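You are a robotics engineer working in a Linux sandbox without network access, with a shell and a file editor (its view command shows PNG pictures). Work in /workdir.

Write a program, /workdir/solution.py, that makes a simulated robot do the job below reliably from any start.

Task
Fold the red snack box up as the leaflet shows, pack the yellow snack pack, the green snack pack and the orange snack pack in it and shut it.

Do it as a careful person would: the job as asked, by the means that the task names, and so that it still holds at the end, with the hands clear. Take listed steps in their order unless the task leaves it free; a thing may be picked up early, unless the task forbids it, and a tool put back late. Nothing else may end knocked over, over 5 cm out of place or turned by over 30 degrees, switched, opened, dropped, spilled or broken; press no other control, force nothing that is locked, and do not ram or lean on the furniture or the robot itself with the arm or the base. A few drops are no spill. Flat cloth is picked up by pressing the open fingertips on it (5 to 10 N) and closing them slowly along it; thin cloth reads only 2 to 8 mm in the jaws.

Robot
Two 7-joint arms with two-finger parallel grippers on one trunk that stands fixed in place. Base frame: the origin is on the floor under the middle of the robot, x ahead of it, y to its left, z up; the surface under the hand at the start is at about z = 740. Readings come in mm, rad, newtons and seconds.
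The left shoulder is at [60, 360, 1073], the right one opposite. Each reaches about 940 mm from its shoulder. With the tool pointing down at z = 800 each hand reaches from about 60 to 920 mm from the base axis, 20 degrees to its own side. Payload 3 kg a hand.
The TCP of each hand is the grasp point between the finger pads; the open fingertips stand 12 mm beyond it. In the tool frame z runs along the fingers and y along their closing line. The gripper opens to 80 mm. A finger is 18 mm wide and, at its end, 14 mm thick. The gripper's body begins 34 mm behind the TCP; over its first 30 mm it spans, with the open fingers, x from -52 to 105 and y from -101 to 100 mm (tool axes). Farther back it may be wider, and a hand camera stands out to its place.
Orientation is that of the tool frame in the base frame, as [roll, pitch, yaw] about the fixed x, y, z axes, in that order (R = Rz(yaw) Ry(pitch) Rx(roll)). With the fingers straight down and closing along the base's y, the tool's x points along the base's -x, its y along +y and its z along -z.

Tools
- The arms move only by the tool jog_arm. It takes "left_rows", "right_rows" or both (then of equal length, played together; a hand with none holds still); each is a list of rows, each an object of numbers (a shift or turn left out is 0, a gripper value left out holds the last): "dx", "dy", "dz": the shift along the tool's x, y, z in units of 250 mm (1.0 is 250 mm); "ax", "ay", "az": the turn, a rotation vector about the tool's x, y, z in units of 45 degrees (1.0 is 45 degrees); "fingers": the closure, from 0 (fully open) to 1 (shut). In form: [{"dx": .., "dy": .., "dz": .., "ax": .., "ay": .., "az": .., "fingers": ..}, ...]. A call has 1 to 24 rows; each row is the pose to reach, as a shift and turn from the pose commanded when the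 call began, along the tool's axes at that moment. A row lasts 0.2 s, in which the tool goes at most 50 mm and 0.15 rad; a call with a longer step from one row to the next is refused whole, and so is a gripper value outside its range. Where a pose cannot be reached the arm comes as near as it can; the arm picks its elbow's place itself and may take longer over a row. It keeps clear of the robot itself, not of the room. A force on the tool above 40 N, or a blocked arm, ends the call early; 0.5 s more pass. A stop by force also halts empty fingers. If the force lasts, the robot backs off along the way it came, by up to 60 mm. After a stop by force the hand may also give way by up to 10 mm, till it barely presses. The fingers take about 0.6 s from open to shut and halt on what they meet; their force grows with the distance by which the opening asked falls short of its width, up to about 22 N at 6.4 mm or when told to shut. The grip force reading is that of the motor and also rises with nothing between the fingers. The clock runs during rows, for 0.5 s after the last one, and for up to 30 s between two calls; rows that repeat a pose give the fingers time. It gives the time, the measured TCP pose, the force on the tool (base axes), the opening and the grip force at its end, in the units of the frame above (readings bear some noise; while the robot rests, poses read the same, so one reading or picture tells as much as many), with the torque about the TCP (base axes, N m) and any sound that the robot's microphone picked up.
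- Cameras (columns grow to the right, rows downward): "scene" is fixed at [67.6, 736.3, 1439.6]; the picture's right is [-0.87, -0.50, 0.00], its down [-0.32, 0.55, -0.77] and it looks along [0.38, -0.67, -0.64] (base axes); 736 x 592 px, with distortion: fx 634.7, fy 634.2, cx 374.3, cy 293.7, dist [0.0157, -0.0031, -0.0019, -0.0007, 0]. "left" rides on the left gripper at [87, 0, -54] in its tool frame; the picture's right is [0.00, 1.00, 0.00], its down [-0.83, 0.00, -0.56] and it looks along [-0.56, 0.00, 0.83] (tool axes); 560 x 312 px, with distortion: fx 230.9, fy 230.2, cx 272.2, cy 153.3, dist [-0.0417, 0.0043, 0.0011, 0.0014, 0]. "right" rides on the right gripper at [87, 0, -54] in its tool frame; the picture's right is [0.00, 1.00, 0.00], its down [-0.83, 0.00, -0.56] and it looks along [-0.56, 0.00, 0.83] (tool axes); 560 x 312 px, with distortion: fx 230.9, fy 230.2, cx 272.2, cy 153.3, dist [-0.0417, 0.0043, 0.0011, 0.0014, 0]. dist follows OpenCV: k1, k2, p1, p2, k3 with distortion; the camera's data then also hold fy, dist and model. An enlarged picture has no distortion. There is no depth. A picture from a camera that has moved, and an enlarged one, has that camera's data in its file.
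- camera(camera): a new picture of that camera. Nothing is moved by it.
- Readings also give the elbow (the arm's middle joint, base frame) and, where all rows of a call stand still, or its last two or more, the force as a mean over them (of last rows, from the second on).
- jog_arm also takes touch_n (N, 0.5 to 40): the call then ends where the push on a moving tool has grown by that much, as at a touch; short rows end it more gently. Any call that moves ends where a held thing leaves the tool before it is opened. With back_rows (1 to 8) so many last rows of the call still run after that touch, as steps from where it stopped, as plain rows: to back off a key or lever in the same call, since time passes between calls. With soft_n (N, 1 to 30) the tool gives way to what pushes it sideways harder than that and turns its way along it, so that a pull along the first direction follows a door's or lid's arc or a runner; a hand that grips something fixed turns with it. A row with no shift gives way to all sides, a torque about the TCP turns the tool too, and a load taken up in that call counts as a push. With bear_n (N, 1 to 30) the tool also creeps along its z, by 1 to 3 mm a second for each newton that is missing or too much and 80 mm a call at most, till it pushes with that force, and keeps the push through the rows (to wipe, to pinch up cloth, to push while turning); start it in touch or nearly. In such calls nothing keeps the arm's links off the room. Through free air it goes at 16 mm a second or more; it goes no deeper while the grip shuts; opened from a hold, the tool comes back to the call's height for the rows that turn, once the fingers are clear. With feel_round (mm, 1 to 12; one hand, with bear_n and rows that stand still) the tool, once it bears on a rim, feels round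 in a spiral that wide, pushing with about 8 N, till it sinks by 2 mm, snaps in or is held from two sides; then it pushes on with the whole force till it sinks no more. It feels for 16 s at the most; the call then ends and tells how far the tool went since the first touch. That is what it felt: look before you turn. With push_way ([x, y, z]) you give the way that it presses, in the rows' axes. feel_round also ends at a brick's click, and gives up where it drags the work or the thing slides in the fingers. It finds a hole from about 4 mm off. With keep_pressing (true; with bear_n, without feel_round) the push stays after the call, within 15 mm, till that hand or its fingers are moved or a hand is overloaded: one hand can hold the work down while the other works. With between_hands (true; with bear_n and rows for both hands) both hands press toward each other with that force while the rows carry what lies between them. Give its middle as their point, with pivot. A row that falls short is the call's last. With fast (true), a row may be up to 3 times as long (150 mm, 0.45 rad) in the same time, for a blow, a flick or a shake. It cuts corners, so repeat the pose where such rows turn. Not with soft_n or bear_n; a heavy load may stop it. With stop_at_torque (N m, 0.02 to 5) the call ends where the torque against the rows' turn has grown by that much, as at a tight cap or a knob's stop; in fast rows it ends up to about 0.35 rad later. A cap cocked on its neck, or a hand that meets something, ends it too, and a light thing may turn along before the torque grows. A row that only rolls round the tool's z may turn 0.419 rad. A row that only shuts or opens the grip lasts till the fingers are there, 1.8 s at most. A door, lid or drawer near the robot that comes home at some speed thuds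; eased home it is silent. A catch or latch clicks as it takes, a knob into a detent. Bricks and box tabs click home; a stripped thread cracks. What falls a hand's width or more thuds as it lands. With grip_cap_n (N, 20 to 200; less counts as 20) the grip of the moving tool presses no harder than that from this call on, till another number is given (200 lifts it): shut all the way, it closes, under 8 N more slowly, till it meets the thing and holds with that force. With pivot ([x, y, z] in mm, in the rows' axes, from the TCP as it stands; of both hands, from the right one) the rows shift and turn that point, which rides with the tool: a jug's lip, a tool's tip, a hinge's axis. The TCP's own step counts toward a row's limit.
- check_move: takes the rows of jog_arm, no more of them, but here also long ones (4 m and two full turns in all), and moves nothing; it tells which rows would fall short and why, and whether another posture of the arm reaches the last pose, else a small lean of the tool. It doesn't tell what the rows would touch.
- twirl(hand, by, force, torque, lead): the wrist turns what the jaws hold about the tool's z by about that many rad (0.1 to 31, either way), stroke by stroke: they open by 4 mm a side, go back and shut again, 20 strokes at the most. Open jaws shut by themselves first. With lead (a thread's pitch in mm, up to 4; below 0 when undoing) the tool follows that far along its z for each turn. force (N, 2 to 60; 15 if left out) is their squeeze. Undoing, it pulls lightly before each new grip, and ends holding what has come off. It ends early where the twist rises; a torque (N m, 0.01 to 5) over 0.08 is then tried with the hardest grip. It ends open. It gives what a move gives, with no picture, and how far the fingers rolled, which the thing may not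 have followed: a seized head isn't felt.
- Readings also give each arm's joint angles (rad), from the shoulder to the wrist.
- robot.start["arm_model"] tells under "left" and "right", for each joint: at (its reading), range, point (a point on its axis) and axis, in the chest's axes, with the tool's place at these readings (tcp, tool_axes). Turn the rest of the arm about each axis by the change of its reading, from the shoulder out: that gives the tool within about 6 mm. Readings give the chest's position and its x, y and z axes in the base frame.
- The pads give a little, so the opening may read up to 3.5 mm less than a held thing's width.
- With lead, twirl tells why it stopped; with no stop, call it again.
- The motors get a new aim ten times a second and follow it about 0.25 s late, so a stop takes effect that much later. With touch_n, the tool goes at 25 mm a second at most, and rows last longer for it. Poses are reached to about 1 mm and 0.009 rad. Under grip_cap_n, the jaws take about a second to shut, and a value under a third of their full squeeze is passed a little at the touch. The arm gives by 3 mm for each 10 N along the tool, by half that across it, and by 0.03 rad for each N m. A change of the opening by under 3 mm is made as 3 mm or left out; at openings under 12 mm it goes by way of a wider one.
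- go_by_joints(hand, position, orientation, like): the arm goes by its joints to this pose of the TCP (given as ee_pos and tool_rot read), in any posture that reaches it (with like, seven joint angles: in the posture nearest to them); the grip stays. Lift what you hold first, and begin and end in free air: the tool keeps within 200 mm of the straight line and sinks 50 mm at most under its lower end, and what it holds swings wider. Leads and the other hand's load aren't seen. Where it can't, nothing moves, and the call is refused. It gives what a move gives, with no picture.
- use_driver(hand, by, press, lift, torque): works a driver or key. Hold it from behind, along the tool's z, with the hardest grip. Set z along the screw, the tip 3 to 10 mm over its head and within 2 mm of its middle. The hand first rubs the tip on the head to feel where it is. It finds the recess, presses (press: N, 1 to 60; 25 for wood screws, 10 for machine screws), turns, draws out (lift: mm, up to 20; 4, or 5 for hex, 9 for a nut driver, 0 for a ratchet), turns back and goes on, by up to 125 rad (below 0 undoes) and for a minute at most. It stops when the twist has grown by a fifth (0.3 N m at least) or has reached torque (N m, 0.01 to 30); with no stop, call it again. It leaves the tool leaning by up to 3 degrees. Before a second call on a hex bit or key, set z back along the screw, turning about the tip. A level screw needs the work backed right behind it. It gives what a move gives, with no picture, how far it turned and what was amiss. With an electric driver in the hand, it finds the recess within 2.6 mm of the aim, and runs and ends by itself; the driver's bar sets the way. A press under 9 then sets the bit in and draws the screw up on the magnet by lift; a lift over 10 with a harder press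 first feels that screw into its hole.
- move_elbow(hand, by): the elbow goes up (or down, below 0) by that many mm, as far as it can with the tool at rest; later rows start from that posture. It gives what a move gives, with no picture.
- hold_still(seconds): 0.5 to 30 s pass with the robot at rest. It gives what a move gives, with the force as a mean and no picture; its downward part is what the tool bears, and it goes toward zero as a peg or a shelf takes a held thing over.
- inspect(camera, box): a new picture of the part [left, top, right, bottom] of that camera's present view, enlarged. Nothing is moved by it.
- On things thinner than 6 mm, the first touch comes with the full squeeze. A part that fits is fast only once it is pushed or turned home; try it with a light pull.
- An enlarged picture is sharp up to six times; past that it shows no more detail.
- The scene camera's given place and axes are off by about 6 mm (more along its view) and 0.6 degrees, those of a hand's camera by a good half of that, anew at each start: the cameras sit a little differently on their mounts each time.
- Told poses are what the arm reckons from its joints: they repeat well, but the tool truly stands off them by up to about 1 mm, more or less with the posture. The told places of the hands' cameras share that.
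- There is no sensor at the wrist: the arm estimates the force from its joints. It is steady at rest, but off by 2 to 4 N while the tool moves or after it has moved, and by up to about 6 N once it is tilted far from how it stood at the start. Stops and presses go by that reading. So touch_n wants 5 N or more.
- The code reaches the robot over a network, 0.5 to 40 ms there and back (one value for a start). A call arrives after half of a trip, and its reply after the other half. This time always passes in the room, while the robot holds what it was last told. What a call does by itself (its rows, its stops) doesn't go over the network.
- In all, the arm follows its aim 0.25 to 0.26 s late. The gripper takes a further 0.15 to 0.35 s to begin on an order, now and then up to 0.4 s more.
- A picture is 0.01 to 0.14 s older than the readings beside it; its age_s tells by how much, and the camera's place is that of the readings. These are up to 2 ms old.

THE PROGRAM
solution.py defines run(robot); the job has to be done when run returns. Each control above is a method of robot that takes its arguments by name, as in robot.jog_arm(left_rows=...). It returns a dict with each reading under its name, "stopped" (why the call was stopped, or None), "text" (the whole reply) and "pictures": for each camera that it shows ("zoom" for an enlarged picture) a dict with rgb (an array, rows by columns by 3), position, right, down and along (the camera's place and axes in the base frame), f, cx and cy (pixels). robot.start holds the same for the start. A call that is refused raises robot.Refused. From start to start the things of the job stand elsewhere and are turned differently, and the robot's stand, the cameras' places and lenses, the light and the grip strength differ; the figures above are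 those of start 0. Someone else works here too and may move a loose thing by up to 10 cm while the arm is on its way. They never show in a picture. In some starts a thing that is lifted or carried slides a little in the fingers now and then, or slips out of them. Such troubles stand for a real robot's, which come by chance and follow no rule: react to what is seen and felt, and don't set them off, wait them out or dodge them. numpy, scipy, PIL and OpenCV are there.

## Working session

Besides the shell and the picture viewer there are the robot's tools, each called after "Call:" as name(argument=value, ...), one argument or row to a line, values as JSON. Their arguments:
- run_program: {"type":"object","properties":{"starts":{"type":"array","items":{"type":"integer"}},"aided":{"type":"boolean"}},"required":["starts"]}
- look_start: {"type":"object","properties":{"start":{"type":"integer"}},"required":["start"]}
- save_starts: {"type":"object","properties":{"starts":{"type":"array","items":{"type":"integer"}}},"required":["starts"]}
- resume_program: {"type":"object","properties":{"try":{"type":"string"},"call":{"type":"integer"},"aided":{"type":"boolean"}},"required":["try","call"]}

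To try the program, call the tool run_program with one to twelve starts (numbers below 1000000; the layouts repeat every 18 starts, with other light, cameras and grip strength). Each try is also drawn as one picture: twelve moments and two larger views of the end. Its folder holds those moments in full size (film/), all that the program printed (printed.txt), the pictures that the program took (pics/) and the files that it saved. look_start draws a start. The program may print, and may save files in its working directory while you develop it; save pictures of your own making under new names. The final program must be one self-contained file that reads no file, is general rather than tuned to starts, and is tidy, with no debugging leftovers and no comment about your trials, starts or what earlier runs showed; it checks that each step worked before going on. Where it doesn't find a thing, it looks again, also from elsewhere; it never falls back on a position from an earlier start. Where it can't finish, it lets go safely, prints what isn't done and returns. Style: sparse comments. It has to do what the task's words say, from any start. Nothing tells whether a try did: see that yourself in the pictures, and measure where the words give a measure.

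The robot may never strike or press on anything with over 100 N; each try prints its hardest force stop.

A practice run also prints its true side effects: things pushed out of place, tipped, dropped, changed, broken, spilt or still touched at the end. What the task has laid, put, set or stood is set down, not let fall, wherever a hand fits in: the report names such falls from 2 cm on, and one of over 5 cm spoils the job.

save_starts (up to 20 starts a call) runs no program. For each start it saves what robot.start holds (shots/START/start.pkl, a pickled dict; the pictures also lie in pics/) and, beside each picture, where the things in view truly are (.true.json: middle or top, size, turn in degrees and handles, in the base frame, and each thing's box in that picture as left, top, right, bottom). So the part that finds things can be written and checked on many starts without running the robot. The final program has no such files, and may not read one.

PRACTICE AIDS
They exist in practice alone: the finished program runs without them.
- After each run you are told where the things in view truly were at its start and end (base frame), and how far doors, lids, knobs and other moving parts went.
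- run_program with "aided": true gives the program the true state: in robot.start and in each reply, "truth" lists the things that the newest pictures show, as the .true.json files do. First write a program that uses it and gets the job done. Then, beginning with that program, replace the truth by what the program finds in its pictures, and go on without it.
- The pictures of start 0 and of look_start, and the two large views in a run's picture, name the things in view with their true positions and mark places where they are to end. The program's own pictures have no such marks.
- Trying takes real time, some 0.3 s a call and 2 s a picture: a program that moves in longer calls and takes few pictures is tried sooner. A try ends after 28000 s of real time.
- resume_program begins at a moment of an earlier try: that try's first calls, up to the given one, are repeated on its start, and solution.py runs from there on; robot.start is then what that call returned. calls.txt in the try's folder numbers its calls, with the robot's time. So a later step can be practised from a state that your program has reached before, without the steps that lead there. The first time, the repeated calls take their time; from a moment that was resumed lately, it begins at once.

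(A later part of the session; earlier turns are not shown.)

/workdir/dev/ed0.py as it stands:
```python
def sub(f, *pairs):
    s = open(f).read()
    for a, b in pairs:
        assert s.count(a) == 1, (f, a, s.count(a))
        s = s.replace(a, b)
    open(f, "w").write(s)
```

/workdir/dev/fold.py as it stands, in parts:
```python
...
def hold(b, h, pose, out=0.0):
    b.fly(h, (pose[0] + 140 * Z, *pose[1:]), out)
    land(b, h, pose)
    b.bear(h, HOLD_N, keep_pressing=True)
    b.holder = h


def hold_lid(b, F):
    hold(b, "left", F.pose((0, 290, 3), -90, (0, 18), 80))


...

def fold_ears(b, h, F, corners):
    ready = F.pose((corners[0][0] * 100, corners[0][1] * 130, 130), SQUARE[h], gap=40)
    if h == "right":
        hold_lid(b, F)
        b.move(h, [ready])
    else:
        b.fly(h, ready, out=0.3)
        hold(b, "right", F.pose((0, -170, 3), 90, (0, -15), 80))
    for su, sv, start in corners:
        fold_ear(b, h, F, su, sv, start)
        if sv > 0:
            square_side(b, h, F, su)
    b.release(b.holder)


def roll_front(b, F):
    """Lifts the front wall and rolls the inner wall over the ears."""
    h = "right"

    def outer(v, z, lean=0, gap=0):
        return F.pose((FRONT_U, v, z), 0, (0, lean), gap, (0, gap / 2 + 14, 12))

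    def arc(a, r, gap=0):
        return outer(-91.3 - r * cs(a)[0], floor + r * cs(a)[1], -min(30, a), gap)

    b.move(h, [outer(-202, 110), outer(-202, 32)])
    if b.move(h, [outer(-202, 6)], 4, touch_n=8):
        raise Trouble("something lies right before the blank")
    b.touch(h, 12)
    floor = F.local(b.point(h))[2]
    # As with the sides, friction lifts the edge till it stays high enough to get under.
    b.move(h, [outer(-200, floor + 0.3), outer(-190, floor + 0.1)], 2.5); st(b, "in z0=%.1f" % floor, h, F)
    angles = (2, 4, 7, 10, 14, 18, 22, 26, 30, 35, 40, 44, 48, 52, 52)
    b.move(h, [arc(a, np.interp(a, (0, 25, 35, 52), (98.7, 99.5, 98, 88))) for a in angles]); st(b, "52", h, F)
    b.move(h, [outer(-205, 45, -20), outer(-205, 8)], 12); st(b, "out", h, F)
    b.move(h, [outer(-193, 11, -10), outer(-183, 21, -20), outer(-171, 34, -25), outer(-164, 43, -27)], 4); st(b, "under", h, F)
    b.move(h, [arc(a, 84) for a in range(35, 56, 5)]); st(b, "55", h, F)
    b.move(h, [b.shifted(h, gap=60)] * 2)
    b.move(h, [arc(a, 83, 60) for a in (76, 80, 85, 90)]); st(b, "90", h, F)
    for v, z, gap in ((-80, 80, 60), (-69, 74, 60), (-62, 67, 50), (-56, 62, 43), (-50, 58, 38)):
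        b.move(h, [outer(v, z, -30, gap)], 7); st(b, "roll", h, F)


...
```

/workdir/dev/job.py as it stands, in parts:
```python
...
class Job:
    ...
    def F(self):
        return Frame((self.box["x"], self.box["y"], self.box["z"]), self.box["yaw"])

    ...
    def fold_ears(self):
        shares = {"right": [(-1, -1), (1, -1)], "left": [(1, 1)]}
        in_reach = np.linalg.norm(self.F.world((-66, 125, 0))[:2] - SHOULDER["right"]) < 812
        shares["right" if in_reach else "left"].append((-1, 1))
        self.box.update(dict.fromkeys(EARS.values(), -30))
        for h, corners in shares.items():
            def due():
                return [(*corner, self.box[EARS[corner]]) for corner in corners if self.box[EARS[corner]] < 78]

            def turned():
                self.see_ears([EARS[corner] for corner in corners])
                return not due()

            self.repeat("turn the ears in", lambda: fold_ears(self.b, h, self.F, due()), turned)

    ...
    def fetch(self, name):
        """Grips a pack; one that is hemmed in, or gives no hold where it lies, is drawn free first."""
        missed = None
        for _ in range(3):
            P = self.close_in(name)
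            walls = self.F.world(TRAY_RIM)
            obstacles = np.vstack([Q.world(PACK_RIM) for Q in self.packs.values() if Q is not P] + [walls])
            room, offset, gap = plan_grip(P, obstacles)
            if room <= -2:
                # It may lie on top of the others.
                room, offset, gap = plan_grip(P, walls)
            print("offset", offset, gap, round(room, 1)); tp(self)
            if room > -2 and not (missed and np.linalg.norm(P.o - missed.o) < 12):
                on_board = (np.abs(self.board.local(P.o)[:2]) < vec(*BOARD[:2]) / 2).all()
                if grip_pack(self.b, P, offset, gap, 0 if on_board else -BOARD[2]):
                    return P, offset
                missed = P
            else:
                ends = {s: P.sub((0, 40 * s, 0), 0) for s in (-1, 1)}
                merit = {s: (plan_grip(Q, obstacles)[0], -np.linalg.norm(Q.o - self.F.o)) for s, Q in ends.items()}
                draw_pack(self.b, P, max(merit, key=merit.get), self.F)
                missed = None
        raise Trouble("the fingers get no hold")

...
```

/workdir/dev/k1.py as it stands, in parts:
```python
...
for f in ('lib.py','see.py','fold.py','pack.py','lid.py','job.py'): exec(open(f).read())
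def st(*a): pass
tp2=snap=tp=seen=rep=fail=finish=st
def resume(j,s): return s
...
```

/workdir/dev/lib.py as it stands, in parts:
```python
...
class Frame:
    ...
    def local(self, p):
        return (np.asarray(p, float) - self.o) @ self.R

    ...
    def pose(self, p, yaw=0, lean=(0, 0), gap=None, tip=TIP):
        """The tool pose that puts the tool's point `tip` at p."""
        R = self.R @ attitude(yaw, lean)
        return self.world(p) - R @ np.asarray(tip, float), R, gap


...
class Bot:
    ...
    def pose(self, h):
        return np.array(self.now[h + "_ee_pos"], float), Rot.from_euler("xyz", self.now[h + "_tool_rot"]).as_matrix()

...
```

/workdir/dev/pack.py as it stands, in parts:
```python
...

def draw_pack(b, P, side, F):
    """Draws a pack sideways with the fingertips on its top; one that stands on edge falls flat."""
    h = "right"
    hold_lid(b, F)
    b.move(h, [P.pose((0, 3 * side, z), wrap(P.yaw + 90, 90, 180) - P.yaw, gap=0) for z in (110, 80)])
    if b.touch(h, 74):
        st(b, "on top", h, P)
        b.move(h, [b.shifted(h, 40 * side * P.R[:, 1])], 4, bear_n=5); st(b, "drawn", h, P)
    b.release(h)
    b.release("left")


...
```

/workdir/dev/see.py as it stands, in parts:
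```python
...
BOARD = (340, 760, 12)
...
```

```bash
cd /workdir/dev && cat see.py
```

```text
# ---------------------------------------------------------------- seeing

LENS = vec(87, 0, -54)
FINGER = ((-5, 16), (19, 16), (-5, -40), (40, -40))
FINE = 3
TABLE = 740
BOARD = (340, 760, 12)
PACK = (120, 42, 20)
PACKS = ("yellow", "green", "orange")


def mirrored(half):
    return half + [(-u, v) for u, v in half[::-1]]


# name: (parent, a point on the hinge, the way from the hinge, outline when flat)
PANELS = {
    "base": (None, (0, 0), (0, 1), mirrored([(86.5, -91.3), (86.5, 91.8)])),
    "front": ("base", (0, -91.3), (0, -1), mirrored([(87, -140), (87, -91.3)])),
    "rim": ("front", (0, -140), (0, -1), mirrored([(82.5, -147), (82.5, -140)])),
    "inner": ("rim", (0, -147), (0, -1),
              mirrored([(30, -194), (31, -196.5), (62, -196.5), (63, -194), (80, -194), (82.5, -147)])),
    "back": ("base", (0, 91.8), (0, 1), mirrored([(86, 91.8), (86, 140.8)])),
    "lid": ("back", (0, 140.8), (0, 1), mirrored([(82, 140.8), (82, 313.8)])),
    "flap": ("lid", (0, 313.8), (0, 1), mirrored([(76, 313.8), (65, 353)])),
}
# Panels that there are two of, as they lie at the far end.
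TWINS = {
    "side": ("base", (86.5, 0), (1, 0), [(86.5, -90), (135, -90), (135, 90), (86.5, 90)]),
    "front ear": ("side", (0, -88.3), (0, -1), [(89, -148), (123, -148), (132.5, -129), (132.5, -88.3), (89, -88.3)]),
    "back ear": ("side", (0, 88.5), (0, 1), [(89, 144), (123, 144), (132.5, 125), (132.5, 88.5), (89, 88.5)]),
    "wing": ("lid", (82, 0), (1, 0),
             [(82, 147), (89, 148), (97, 153), (105, 162), (113, 175), (122, 192), (122, 290), (82, 307)]),
}
END = {-1: "near", 1: "far"}
PANELS.update({f"{end} {name}": (f"{end} {parent}" if parent in TWINS else parent, *(vec(su, 1) * p for p in shape))
               for su, end in END.items() for name, (parent, *shape) in TWINS.items()})


def beads(corners, step=5.0):
    """Points along a closed outline, its corners among them."""
    a = np.array(corners, float)
    edges = zip(a, np.roll(a, -1, 0))
    return np.vstack([np.linspace(p, q, int(np.linalg.norm(q - p) / step) + 1, endpoint=False) for p, q in edges])


RIMS = {name: beads(panel[3]) for name, panel in PANELS.items()}


def box_faces(state, eye):
    """The outline, in the room, of the face that each panel turns to the eye."""
    placed = {None: (turn(Z, state["yaw"]), vec(state["x"], state["y"], state["z"] + 1.5))}
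    faces = []
    for name, (parent, hinge, way, _) in PANELS.items():
        R, t = placed[parent]
        if state.get(name):
            bent, hinge = turn((way[1], -way[0], 0), state[name]), vec(*hinge, 0)
            R, t = R @ bent, t + R @ (hinge - bent @ hinge)
        placed[name] = R, t
        faces.append(RIMS[name] @ R[:, :2].T + t + 1.5 * R[:, 2] * np.sign((eye - t) @ R[:, 2]))
    return faces


def signed_distance(mask):
    mask = mask.astype(np.uint8)
    depth = cv2.distanceTransform(mask, cv2.DIST_L2, 5) - cv2.distanceTransform(1 - mask, cv2.DIST_L2, 5)
    return (depth - 0.5 * np.sign(depth)) / FINE


def solid(mask):
    """The mask with its slits and holes filled."""
    disc = cv2.getStructuringElement(cv2.MORPH_ELLIPSE, (4 * FINE + 1,) * 2)
    mask = cv2.morphologyEx(mask.astype(np.uint8), cv2.MORPH_CLOSE, disc)
    return cv2.drawContours(mask, cv2.findContours(mask, cv2.RETR_EXTERNAL, cv2.CHAIN_APPROX_SIMPLE)[0], -1, 1, -1)


def sample(image, px):
    return map_coordinates(image, px.T[::-1], order=1, mode="nearest")


class View:
    """A hand camera's picture; mount is that camera's error (mm and degrees, in its own axes)."""

    def __init__(self, hand, picture, tool, gap, mount):
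        self.hand, self.c, self.mount = hand, picture, mount
        self.axes = np.array([picture[k] for k in ("right", "down", "along")], float).T
        rgb = cv2.GaussianBlur(picture["rgb"].astype(np.float32), (0, 0), 0.6)
        self.rgb = cv2.resize(rgb, None, fx=FINE, fy=FINE, interpolation=cv2.INTER_LINEAR)
        self.clear = np.zeros(self.rgb.shape[:2], np.uint8)
        self.clear[3 * FINE:-3 * FINE, 3 * FINE:-3 * FINE] = 1
        for s in (-1, 1):
            finger = np.array([(x, s * (gap / 2 + y), z) for x in (-15, 15) for y, z in FINGER])
            corners = self.pixels(tool[0] + finger @ tool[1].T, np.zeros(6))
            cv2.fillConvexPoly(self.clear, cv2.convexHull(corners.astype(np.int32)), 0)
        r, g, b = cv2.split(self.rgb)
        self.redness = (r - g - np.abs(g - b)) / (r + 10)
        self.red = solid(self.redness > 0.27)
        self.depth = signed_distance(self.red)

    def eye(self, mount=None):
        mount = self.mount if mount is None else mount
        twist = Rot.from_rotvec(np.radians(mount[3:])).as_matrix()
        return self.c["position"] + self.axes @ mount[:3], self.axes @ twist

    def pixels(self, points, mount=None):
        eye, axes = self.eye(mount)
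        p = (points - eye) @ axes
        x, y = np.clip(p[:, :2] / np.maximum(p[:, 2:], 1), -2, 2).T
        k1, k2, p1, p2, k3 = self.c["dist"]
        rr = x * x + y * y
        k = 1 + rr * (k1 + rr * (k2 + rr * k3))
        u = self.c["cx"] + self.c["f"] * (x * k + 2 * p1 * x * y + p2 * (rr + 2 * x * x))
        v = self.c["cy"] + self.c["fy"] * (y * k + 2 * p2 * x * y + p1 * (rr + 2 * y * y))
        return (np.c_[u, v] + 0.5) * FINE - 0.5

    def draw(self, faces, mount=None):
        mask = np.zeros_like(self.clear)
        for face in faces:
            cv2.fillPoly(mask, [np.round(self.pixels(face, mount) * 16).astype(np.int32)], 1, shift=4)
        return mask

    def mismatch(self, state):
        drawn = self.draw(box_faces(state, self.eye()[0]))
        return np.count_nonzero((drawn ^ self.red) & self.clear)

    def chart(self, image, centre, reach, cell):
        """The image laid on the level square around centre; NaN where that is hidden."""
        s = np.arange(-(reach // cell), reach // cell + 1) * cell
        px = self.pixels(centre + np.stack(np.meshgrid(s, s, [0], indexing="ij"), -1).reshape(-1, 3))
        return np.where(sample(self.clear, px) > 0, sample(image.astype(np.float32), px), np.nan).reshape(len(s), -1)

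    def colours(self):
        """Masks of the board and of each pack, told apart by how their colours differ from the board's."""
        hue, rich, bright = cv2.split(cv2.cvtColor(self.rgb / 255, cv2.COLOR_RGB2HSV))
        wood = (hue > 27) & (hue < 45) & (rich > 0.28) & (rich < 0.62)
        hue0, rich0 = (np.median(hue[wood]), np.median(rich[wood])) if wood.mean() > 0.02 else (36, 0.45)
        return {"board": (hue < 65) & (rich > 0.62 * rich0) | (self.red > 0),
                "yellow": (hue > hue0 + 7) & (hue < 66) & (rich > 0.9 * rich0),
                "green": (hue > 66) & (hue < 150) & (rich > 0.29) & (bright > 0.13),
                "orange": (hue > 13) & (hue < hue0 - 5) & (rich > 1.1 * rich0)}


def aim(target, far, yaw, lean):
    """The pose from which a hand's camera sees the target, clear of the fingers."""
    R = attitude(yaw, lean)
    return target - R @ (LENS + far * vec(-0.44, 0, 0.9)), R, 80


def find_rectangle(chart, centre, cell, size, yaws):
    """The frame of the rectangle that stands out best from its surroundings, and by how much."""
    k = int((np.hypot(*size) / 2 + 15) / cell)
    x, y = np.mgrid[-k:k + 1, -k:k + 1] * cell
    best = -1, None
    for yaw in yaws:
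        c, s = cs(yaw)
        out = np.maximum(np.abs(c * x + s * y) - size[0] / 2, np.abs(c * y - s * x) - size[1] / 2)
        inside = np.clip(0.5 - out / cell, 0, 1)
        ring = np.clip(0.5 - (out - 10) / cell, 0, 1) - inside
        score = cv2.filter2D(chart, -1, inside / inside.sum() - ring / ring.sum(), borderType=cv2.BORDER_CONSTANT)
        if score.max() > best[0]:
            at = (np.unravel_index(score.argmax(), score.shape) - vec(*score.shape) // 2) * cell
            best = score.max(), Frame(centre + vec(*at, 0), yaw)
    return best


def find_board(views, centre):
    charts = np.ma.masked_invalid([view.chart(view.colours()["board"], centre, 640, 4) for view in views])
    return find_rectangle(charts.mean(0).filled(0.5) - 0.5, centre, 4, BOARD[:2], np.arange(-12, 12.1, 0.5))


def areas(mask):
    """For each cell, the size of the patch that it belongs to."""
    _, patches, stats, _ = cv2.connectedComponentsWithStats(mask, connectivity=4)
    return stats[patches, cv2.CC_STAT_AREA]


def bounds(points):
    """The middle, the length and width, and the yaw of the smallest rectangle around level points."""
    a, b, c, _ = cv2.boxPoints(cv2.minAreaRect(points[:, :2].astype(np.float32)))
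    short, long = sorted((b - a, c - b), key=np.linalg.norm)
    return (a + c) / 2, np.linalg.norm([long, short], axis=1), np.degrees(np.arctan2(long[1], long[0]))


def find_pack(view, name, centre, reach):
    """The pack's frame, on the level of centre, or None; and how well it is seen: 1 for its whole outline."""
    cell, middle = 1.5, centre + PACK[2] / 2 * Z
    raw = (view.chart(view.colours()[name], middle, reach, cell) > 0.5).astype(np.uint8)
    # Fill in the print, then drop the fringes of edges between other colours, and what is too large.
    body = cv2.morphologyEx(raw, cv2.MORPH_CLOSE, np.ones((3, 3)))
    body[areas(1 - body) < 3500 / cell ** 2] = 1
    body = cv2.morphologyEx(body, cv2.MORPH_OPEN, np.ones((5, 5)))
    body[areas(body) > 11000 / cell ** 2] = 0
    contrast, rough = find_rectangle((body + (body | raw)) / 2, centre, cell, PACK[:2], range(0, 180, 6))
    if contrast < 0.27:
        return None, 0
    eye = view.eye()[0]
    for mask in (body, cv2.morphologyEx(body | raw, cv2.MORPH_OPEN, np.ones((2, 2)))):
        spots = np.insert((np.argwhere(mask) - len(mask) // 2) * cell + centre[:2], 2, 0, axis=1)
        spots = spots[(np.abs(rough.local(spots)[:, :2]) < (85, 34)).all(1)]
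        if len(spots) * cell ** 2 > 2500:
            at, size, yaw = bounds(spots)
            corners = Frame((*at, middle[2]), yaw).world((np.indices((2, 2, 2)).reshape(3, -1).T - 0.5) * PACK)
            cast, due, _ = bounds(eye + (corners - eye) * (middle[2] - eye[2]) / (corners[:, 2:] - eye[2]))
            if (np.abs(size - due) < (9, 7)).all():
                return Frame((*(2 * at - cast), centre[2]), yaw), 1
    return rough, min(contrast, 0.99)


def fit_box(views, state, free, tune=()):
    """Fits the named values of the box's state, and the mounts of the cameras in `tune`, to the red outline.
    Returns the state and the share of its outline that is really there."""
    state = dict(state)
    mounts = {view.hand: view.mount for view in views}
    x = np.concatenate([[state.get(name, 0.0) for name in free]] + [mounts[h] for h in tune])
    expected = np.concatenate([x[:len(free)], np.zeros(6 * len(tune))])
    leeway = np.concatenate([np.full(len(free), 20), np.tile([4, 4, 4, 0.4, 0.4, 0.4], len(tune))])

    def outline(x):
        state.update(zip(free, x))
        mounts.update(zip(tune, x[len(free):].reshape(-1, 6)))
        return [box_faces(state, view.eye(mounts[view.hand])[0]) for view in views]

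    def misses(x, keep):
        off = [sample(view.depth, view.pixels(np.vstack(faces)[k], mounts[view.hand]))
               for view, faces, k in zip(views, outline(x), keep)]
        return np.concatenate(off + [(x - expected) / leeway])

    for scale in (6, 2, 0.7):
        keep = []
        for view, faces in zip(views, outline(x)):
            px = view.pixels(np.vstack(faces), mounts[view.hand])
            drawn = signed_distance(solid(view.draw(faces, mounts[view.hand])))
            keep.append((sample(drawn, px) < 0.45) & (sample(view.clear, px) > 0))
        if sum(k.sum() for k in keep) < 40:
            return state, 0.0
        x = x - 1 + least_squares(lambda d: misses(x + d - 1, keep), np.ones(len(x)),
                                  diff_step=0.02, loss="cauchy", f_scale=scale, max_nfev=30).x
    share = float(np.mean(np.abs(misses(x, keep)[:-len(x)]) < 2))
    for view in views:
        view.mount[:] = mounts[view.hand]
    return state, share


def search_box(view, state, panels):
    """Rough values for a box that isn't as expected."""
    def middle(mask):
        chart = view.chart(mask, vec(state["x"], state["y"], state["z"]), 520, 4) > 0.5
        sizes = areas(chart.astype(np.uint8)) * chart
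        return np.argwhere(sizes == sizes.max()).mean(0) * 4

    for _ in range(3):
        x, y = (state["x"], state["y"]) + middle(view.red) - middle(view.draw(box_faces(state, view.eye()[0])))
        state = {**state, "x": x, "y": y}
    steps = {"yaw": 4, "x": 6, "y": 6, **dict.fromkeys(panels, 16)}
    for shrink in (1, 1, 2, 4):
        for name, step in steps.items():
            tries = [{**state, name: state.get(name, 0) + k * step / shrink} for k in sorted(range(-7, 8), key=abs)]
            costs = np.array([view.mismatch(t) for t in tries])
            state = tries[np.argmax(costs <= 1.03 * costs.min())]
    return state


def ear_angle(view, state, name):
    """An ear that sticks out shows in the outline; one that stands over red card, by its brown top edge.
    None where the view shows neither."""
    angle = min((90, -30, -45, -15), key=lambda a: view.mismatch({**state, name: a}))
    if angle < 0:
        return angle
    u, v = np.abs(RIMS[name]).T
    top, angles = (u > 132) & (v > 97), np.arange(0, 141, 2)
    edges = [box_faces({**state, name: a}, view.eye()[0])[list(PANELS).index(name)][top] for a in angles]
    redness = np.array([sample(view.redness, view.pixels(edge)).mean() for edge in edges])
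    dip = np.minimum(redness[:-10], redness[10:]) - redness[5:-5]
    return angles[5 + dip.argmax()] + 3 if dip.max() > 0.06 else None
```

```bash
cd /workdir/dev && python3 - <<'E'
from ed0 import sub
sub('fold.py',
 ("outer(-171, 34, -25), outer(-164, 43, -27)", "outer(-174, 35.5, -25), outer(-166.5, 45, -27)"),
 ('''def hold_lid(b, F):
    hold(b, "left", F.pose((0, 290, 3), -90, (0, 18), 80))''', '''def hold_lid(b, F, board):
    """Holds the flat lid down, as far out as the board backs it."""
    v = min(290, BOARD[1] / 2 - 12 - board.local(F.o)[1]); st(b, "lid held at %.0f" % v)
    hold(b, "left", F.pose((0, v, 3), -90, (0, 18), 80))'''),
 ("def fold_ears(b, h, F, corners):", "def fold_ears(b, h, F, board, corners):"),
 ("        hold_lid(b, F)\n", "        hold_lid(b, F, board)\n"))
sub('pack.py', ("def draw_pack(b, P, side, F):", "def draw_pack(b, P, side, F, board):"), ("    hold_lid(b, F)\n", "    hold_lid(b, F, board)\n"))
sub('job.py', ("fold_ears(self.b, h, self.F, due())", "fold_ears(self.b, h, self.F, self.board, due())"), ("max(merit, key=merit.get), self.F)", "max(merit, key=merit.get), self.F, self.board)"))
E
sed -e 's/^def st(\*a): pass/def st(b,t,*a):\n    if t.startswith("lid held"): print(t)/' -e 's/^tp2=snap=tp=seen=rep=fail=finish=st/tp2=snap=tp=seen=rep=fail=finish=lambda *a:None/' k1.py > k9.py; time python3 k9.py 0 1 2 3 4 5 6 7 8 9 10 11 12 13 14 15 16 17 2>&1 | cut -c1-420
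```

```text
3 t=881 goal [384. 215. 752.] 0.0 lid held at 290 [fold-sides: L out -8] [fold-ears/fold_earsr: arms 3, R q7 0] [fold-flap: L out -2]
0 t=876 goal [392.  94. 752.] 0.0 lid held at 290 offset 48 54 4.7 [fold-sides/fold_lengthwise1: L swing -1] [fold-ears/fold_earsr: R q7 0]
4 t=840 goal [425.  50. 752.] 0.0 lid held at 290 [pack-snacks: R q4 2]
1 t=879 goal [388. 147. 752.] 0.0 lid held at 290 [fold-sides/fold_lengthwise1: L swing -0] [fold-ears/fold_earsr: R q7 0]
5 t=859 goal [566. 162. 752.] 0.0 lid held at 290 [find-blank: R reach 7] [fold-ears/fold_earsr: R q7 3] [fold-flap/fold_lengthwise1: arms -1]
2 t=884 goal [392. 230. 752.] 0.0 lid held at 290 [fold-sides: L out -8] [fold-ears/fold_earsr: arms -1, R q7 0] [fold-flap: L out -1]
6 t=840 goal [468.  84. 752.] 0.0 lid held at 290 [fold-flap/fold_lengthwise1: arms 6]
9 t=864 goal [392. 150. 752.] 0.0 lid held at 290 [fold-ears/fold_earsr: R q7 0] [pack-snacks: R q4 3]
7 t=866 goal [392. 153. 752.] 0.0 lid held at 290 [fold-ears/fold_earsr: R q7 0]
8 t=882 goal [416. 203. 752.] 0.0 lid held at 290 [fold-ears/fold_earsr: R q7 0]
10 t=880 goal [388. 176. 752.] 0.0 lid held at 290 [fold-ears/fold_earsr: R q7 0]
11 t=881 goal [392. 177. 752.] 0.0 lid held at 290 [fold-ears/fold_earsr: R q7 0] [pack-snacks: R q4 4]
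12 t=861 goal [392. 101. 752.] 0.0 lid held at 290 [fold-sides/fold_lengthwise1: L swing -1] [fold-ears/fold_earsr: R q7 0] [pack-snacks: R q4 4]
15 t=881 goal [392. 213. 752.] 0.0 lid held at 290 [fold-sides: L out -5] [fold-ears/fold_earsr: R q7 0] [fold-flap: L out -1]
13 t=863 goal [424. 207. 752.] 0.0 lid held at 290 [fold-ears/fold_earsr: R q7 0]
16 t=878 goal [392. 137. 752.] 0.0 lid held at 290 [fold-sides/fold_lengthwise1: L swing -0] [fold-ears/fold_earsr: R q7 0]
14 t=882 goal [392. 203. 752.] 0.0 lid held at 290 [fold-sides: L out -3] [fold-ears/fold_earsr: R q7 0]
17 t=864 goal [469. 270. 752.] 0.0 lid held at 266 [fold-ears/fold_earsr: R q7 2] [fold-ears: L q4 1] [fold-ears/fold_earsl: L q4 0] [lock-wall/fold_frontFalse: L out -2] [fold-flap/fold_lengthwise1: arms 5]
real	1m51.255s
user	3m22.743s
sys	0m12.669s
```

```bash
cd /workdir/dev && for v in 230 245 260; do sed -e "s/^for f in ('lib.py'.*/for f in ('lib.py','see.py','fold.py','pack.py','lid.py','job.py'): exec(open(f).read().replace('v = min(290,','v = min($v,'))/" k9.py > /tmp/k10.py; cp /tmp/k10.py k10.py; python3 k10.py 17 2 3 13 2>&1 | cut -c1-300; done; rm k10.py; sed -n 1,200p fake.py | grep -n "arms" 
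```

```text
2 t=883 goal [392. 230. 752.] 0.0 lid held at 230 [fold-sides: L out -8] [fold-ears/fold_earsr: arms 0, Larm-Rhand 1, R q7 0] [fold-flap: L out -1]
17 t=863 goal [469. 270. 752.] 0.0 lid held at 230 [fold-ears/fold_earsr: R q7 2] [fold-ears: L q4 1] [fold-ears/fold_earsl: L q4 0] [lock-wall/fold_frontFalse: L out -2] [fold-flap/fold_lengthwise1: arms 5]
13 t=863 goal [424. 207. 752.] 0.0 lid held at 230 [fold-ears/fold_earsr: Larm-Rhand -1, R q7 0]
3 t=881 goal [384. 215. 752.] 0.0 lid held at 230 [fold-sides: L out -8] [fold-ears/fold_earsr: arms 6, Larm-Rhand 2, R q7 0] [fold-flap: L out -2]
2 t=883 goal [392. 230. 752.] 0.0 lid held at 245 [fold-sides: L out -8] [fold-ears/fold_earsr: arms -0, Larm-Rhand 9, R q7 0] [fold-flap: L out -1]
17 t=863 goal [469. 270. 752.] 0.0 lid held at 245 [fold-ears/fold_earsr: R q7 2] [fold-ears: L q4 1] [fold-ears/fold_earsl: L q4 0] [lock-wall/fold_frontFalse: L out -2] [fold-flap/fold_lengthwise1: arms 5]
3 t=881 goal [384. 215. 752.] 0.0 lid held at 245 [fold-sides: L out -8] [fold-ears/fold_earsr: arms 6, Larm-Rhand 10, R q7 0] [fold-flap: L out -2]
13 t=863 goal [424. 207. 752.] 0.0 lid held at 245 [fold-ears/fold_earsr: Larm-Rhand 8, R q7 0]
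17 t=863 goal [469. 270. 752.] 0.0 lid held at 260 [fold-ears/fold_earsr: R q7 2] [fold-ears: L q4 1] [fold-ears/fold_earsl: L q4 0] [lock-wall/fold_frontFalse: L out -2] [fold-flap/fold_lengthwise1: arms 5]
2 t=883 goal [392. 230. 752.] 0.0 lid held at 260 [fold-sides: L out -8] [fold-ears/fold_earsr: arms -1, R q7 0] [fold-flap: L out -1]
13 t=863 goal [424. 207. 752.] 0.0 lid held at 260 [fold-ears/fold_earsr: Larm-Rhand 17, R q7 0]
3 t=881 goal [384. 215. 752.] 0.0 lid held at 260 [fold-sides: L out -8] [fold-ears/fold_earsr: arms 5, R q7 0] [fold-flap: L out -2]
67:    d = {'arms': (np.linalg.norm(Sa[:, None, :3] - Sb[None, :, :3], axis=2) - Sa[:, None, 3] - Sb[None, :, 3]).min()}
124:            lim = lambda k: -3 if 'miss' in k else 0 if 'out' in k or 'swing' in k else 7 if k == 'hands' or 'floor' in k else 4 if ' q' in k else 12 if 'reach' in k else 9 if k == 'arms' else 17
```

```bash
cd /workdir/dev && python3 - <<'E'
from ed0 import sub
sub('fold.py', ("v = min(290, BOARD[1] / 2 - 12 - board.local(F.o)[1])", "v = np.clip(BOARD[1] / 2 - 12 - board.local(F.o)[1], 260, 290)"))
E
python3 fin.py && cp ../solution.py old/final5.py && mkdir -p old/c14 && cp lib.py see.py fold.py pack.py lid.py job.py old/c14/; diff old/final4.py old/final5.py
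```

```text
unused: []
undefined: []
1336 lines; 0 over 120; 0 over 130; semicolons: []
538,539c538,541
< def hold_lid(b, F):
<     hold(b, "left", F.pose((0, 290, 3), -90, (0, 18), 80))
---
> def hold_lid(b, F, board):
>     """Holds the flat lid down, as far out as the board backs it."""
>     v = np.clip(BOARD[1] / 2 - 12 - board.local(F.o)[1], 260, 290)
>     hold(b, "left", F.pose((0, v, 3), -90, (0, 18), 80))
634c636
< def fold_ears(b, h, F, corners):
---
> def fold_ears(b, h, F, board, corners):
637c639
<         hold_lid(b, F)
---
>         hold_lid(b, F, board)
669c671
<     b.move(h, [outer(-193, 11, -10), outer(-183, 21, -20), outer(-171, 34, -25), outer(-164, 43, -27)], 4)
---
>     b.move(h, [outer(-193, 11, -10), outer(-183, 21, -20), outer(-174, 35.5, -25), outer(-166.5, 45, -27)], 4)
791c793
< def draw_pack(b, P, side, F):
---
> def draw_pack(b, P, side, F, board):
794c796
<     hold_lid(b, F)
---
>     hold_lid(b, F, board)
1190c1192
<             self.repeat("turn the ears in", lambda: fold_ears(self.b, h, self.F, due()), turned)
---
>             self.repeat("turn the ears in", lambda: fold_ears(self.b, h, self.F, self.board, due()), turned)
1228c1230
<                 draw_pack(self.b, P, max(merit, key=merit.get), self.F)
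---
>                 draw_pack(self.b, P, max(merit, key=merit.get), self.F, self.board)
```

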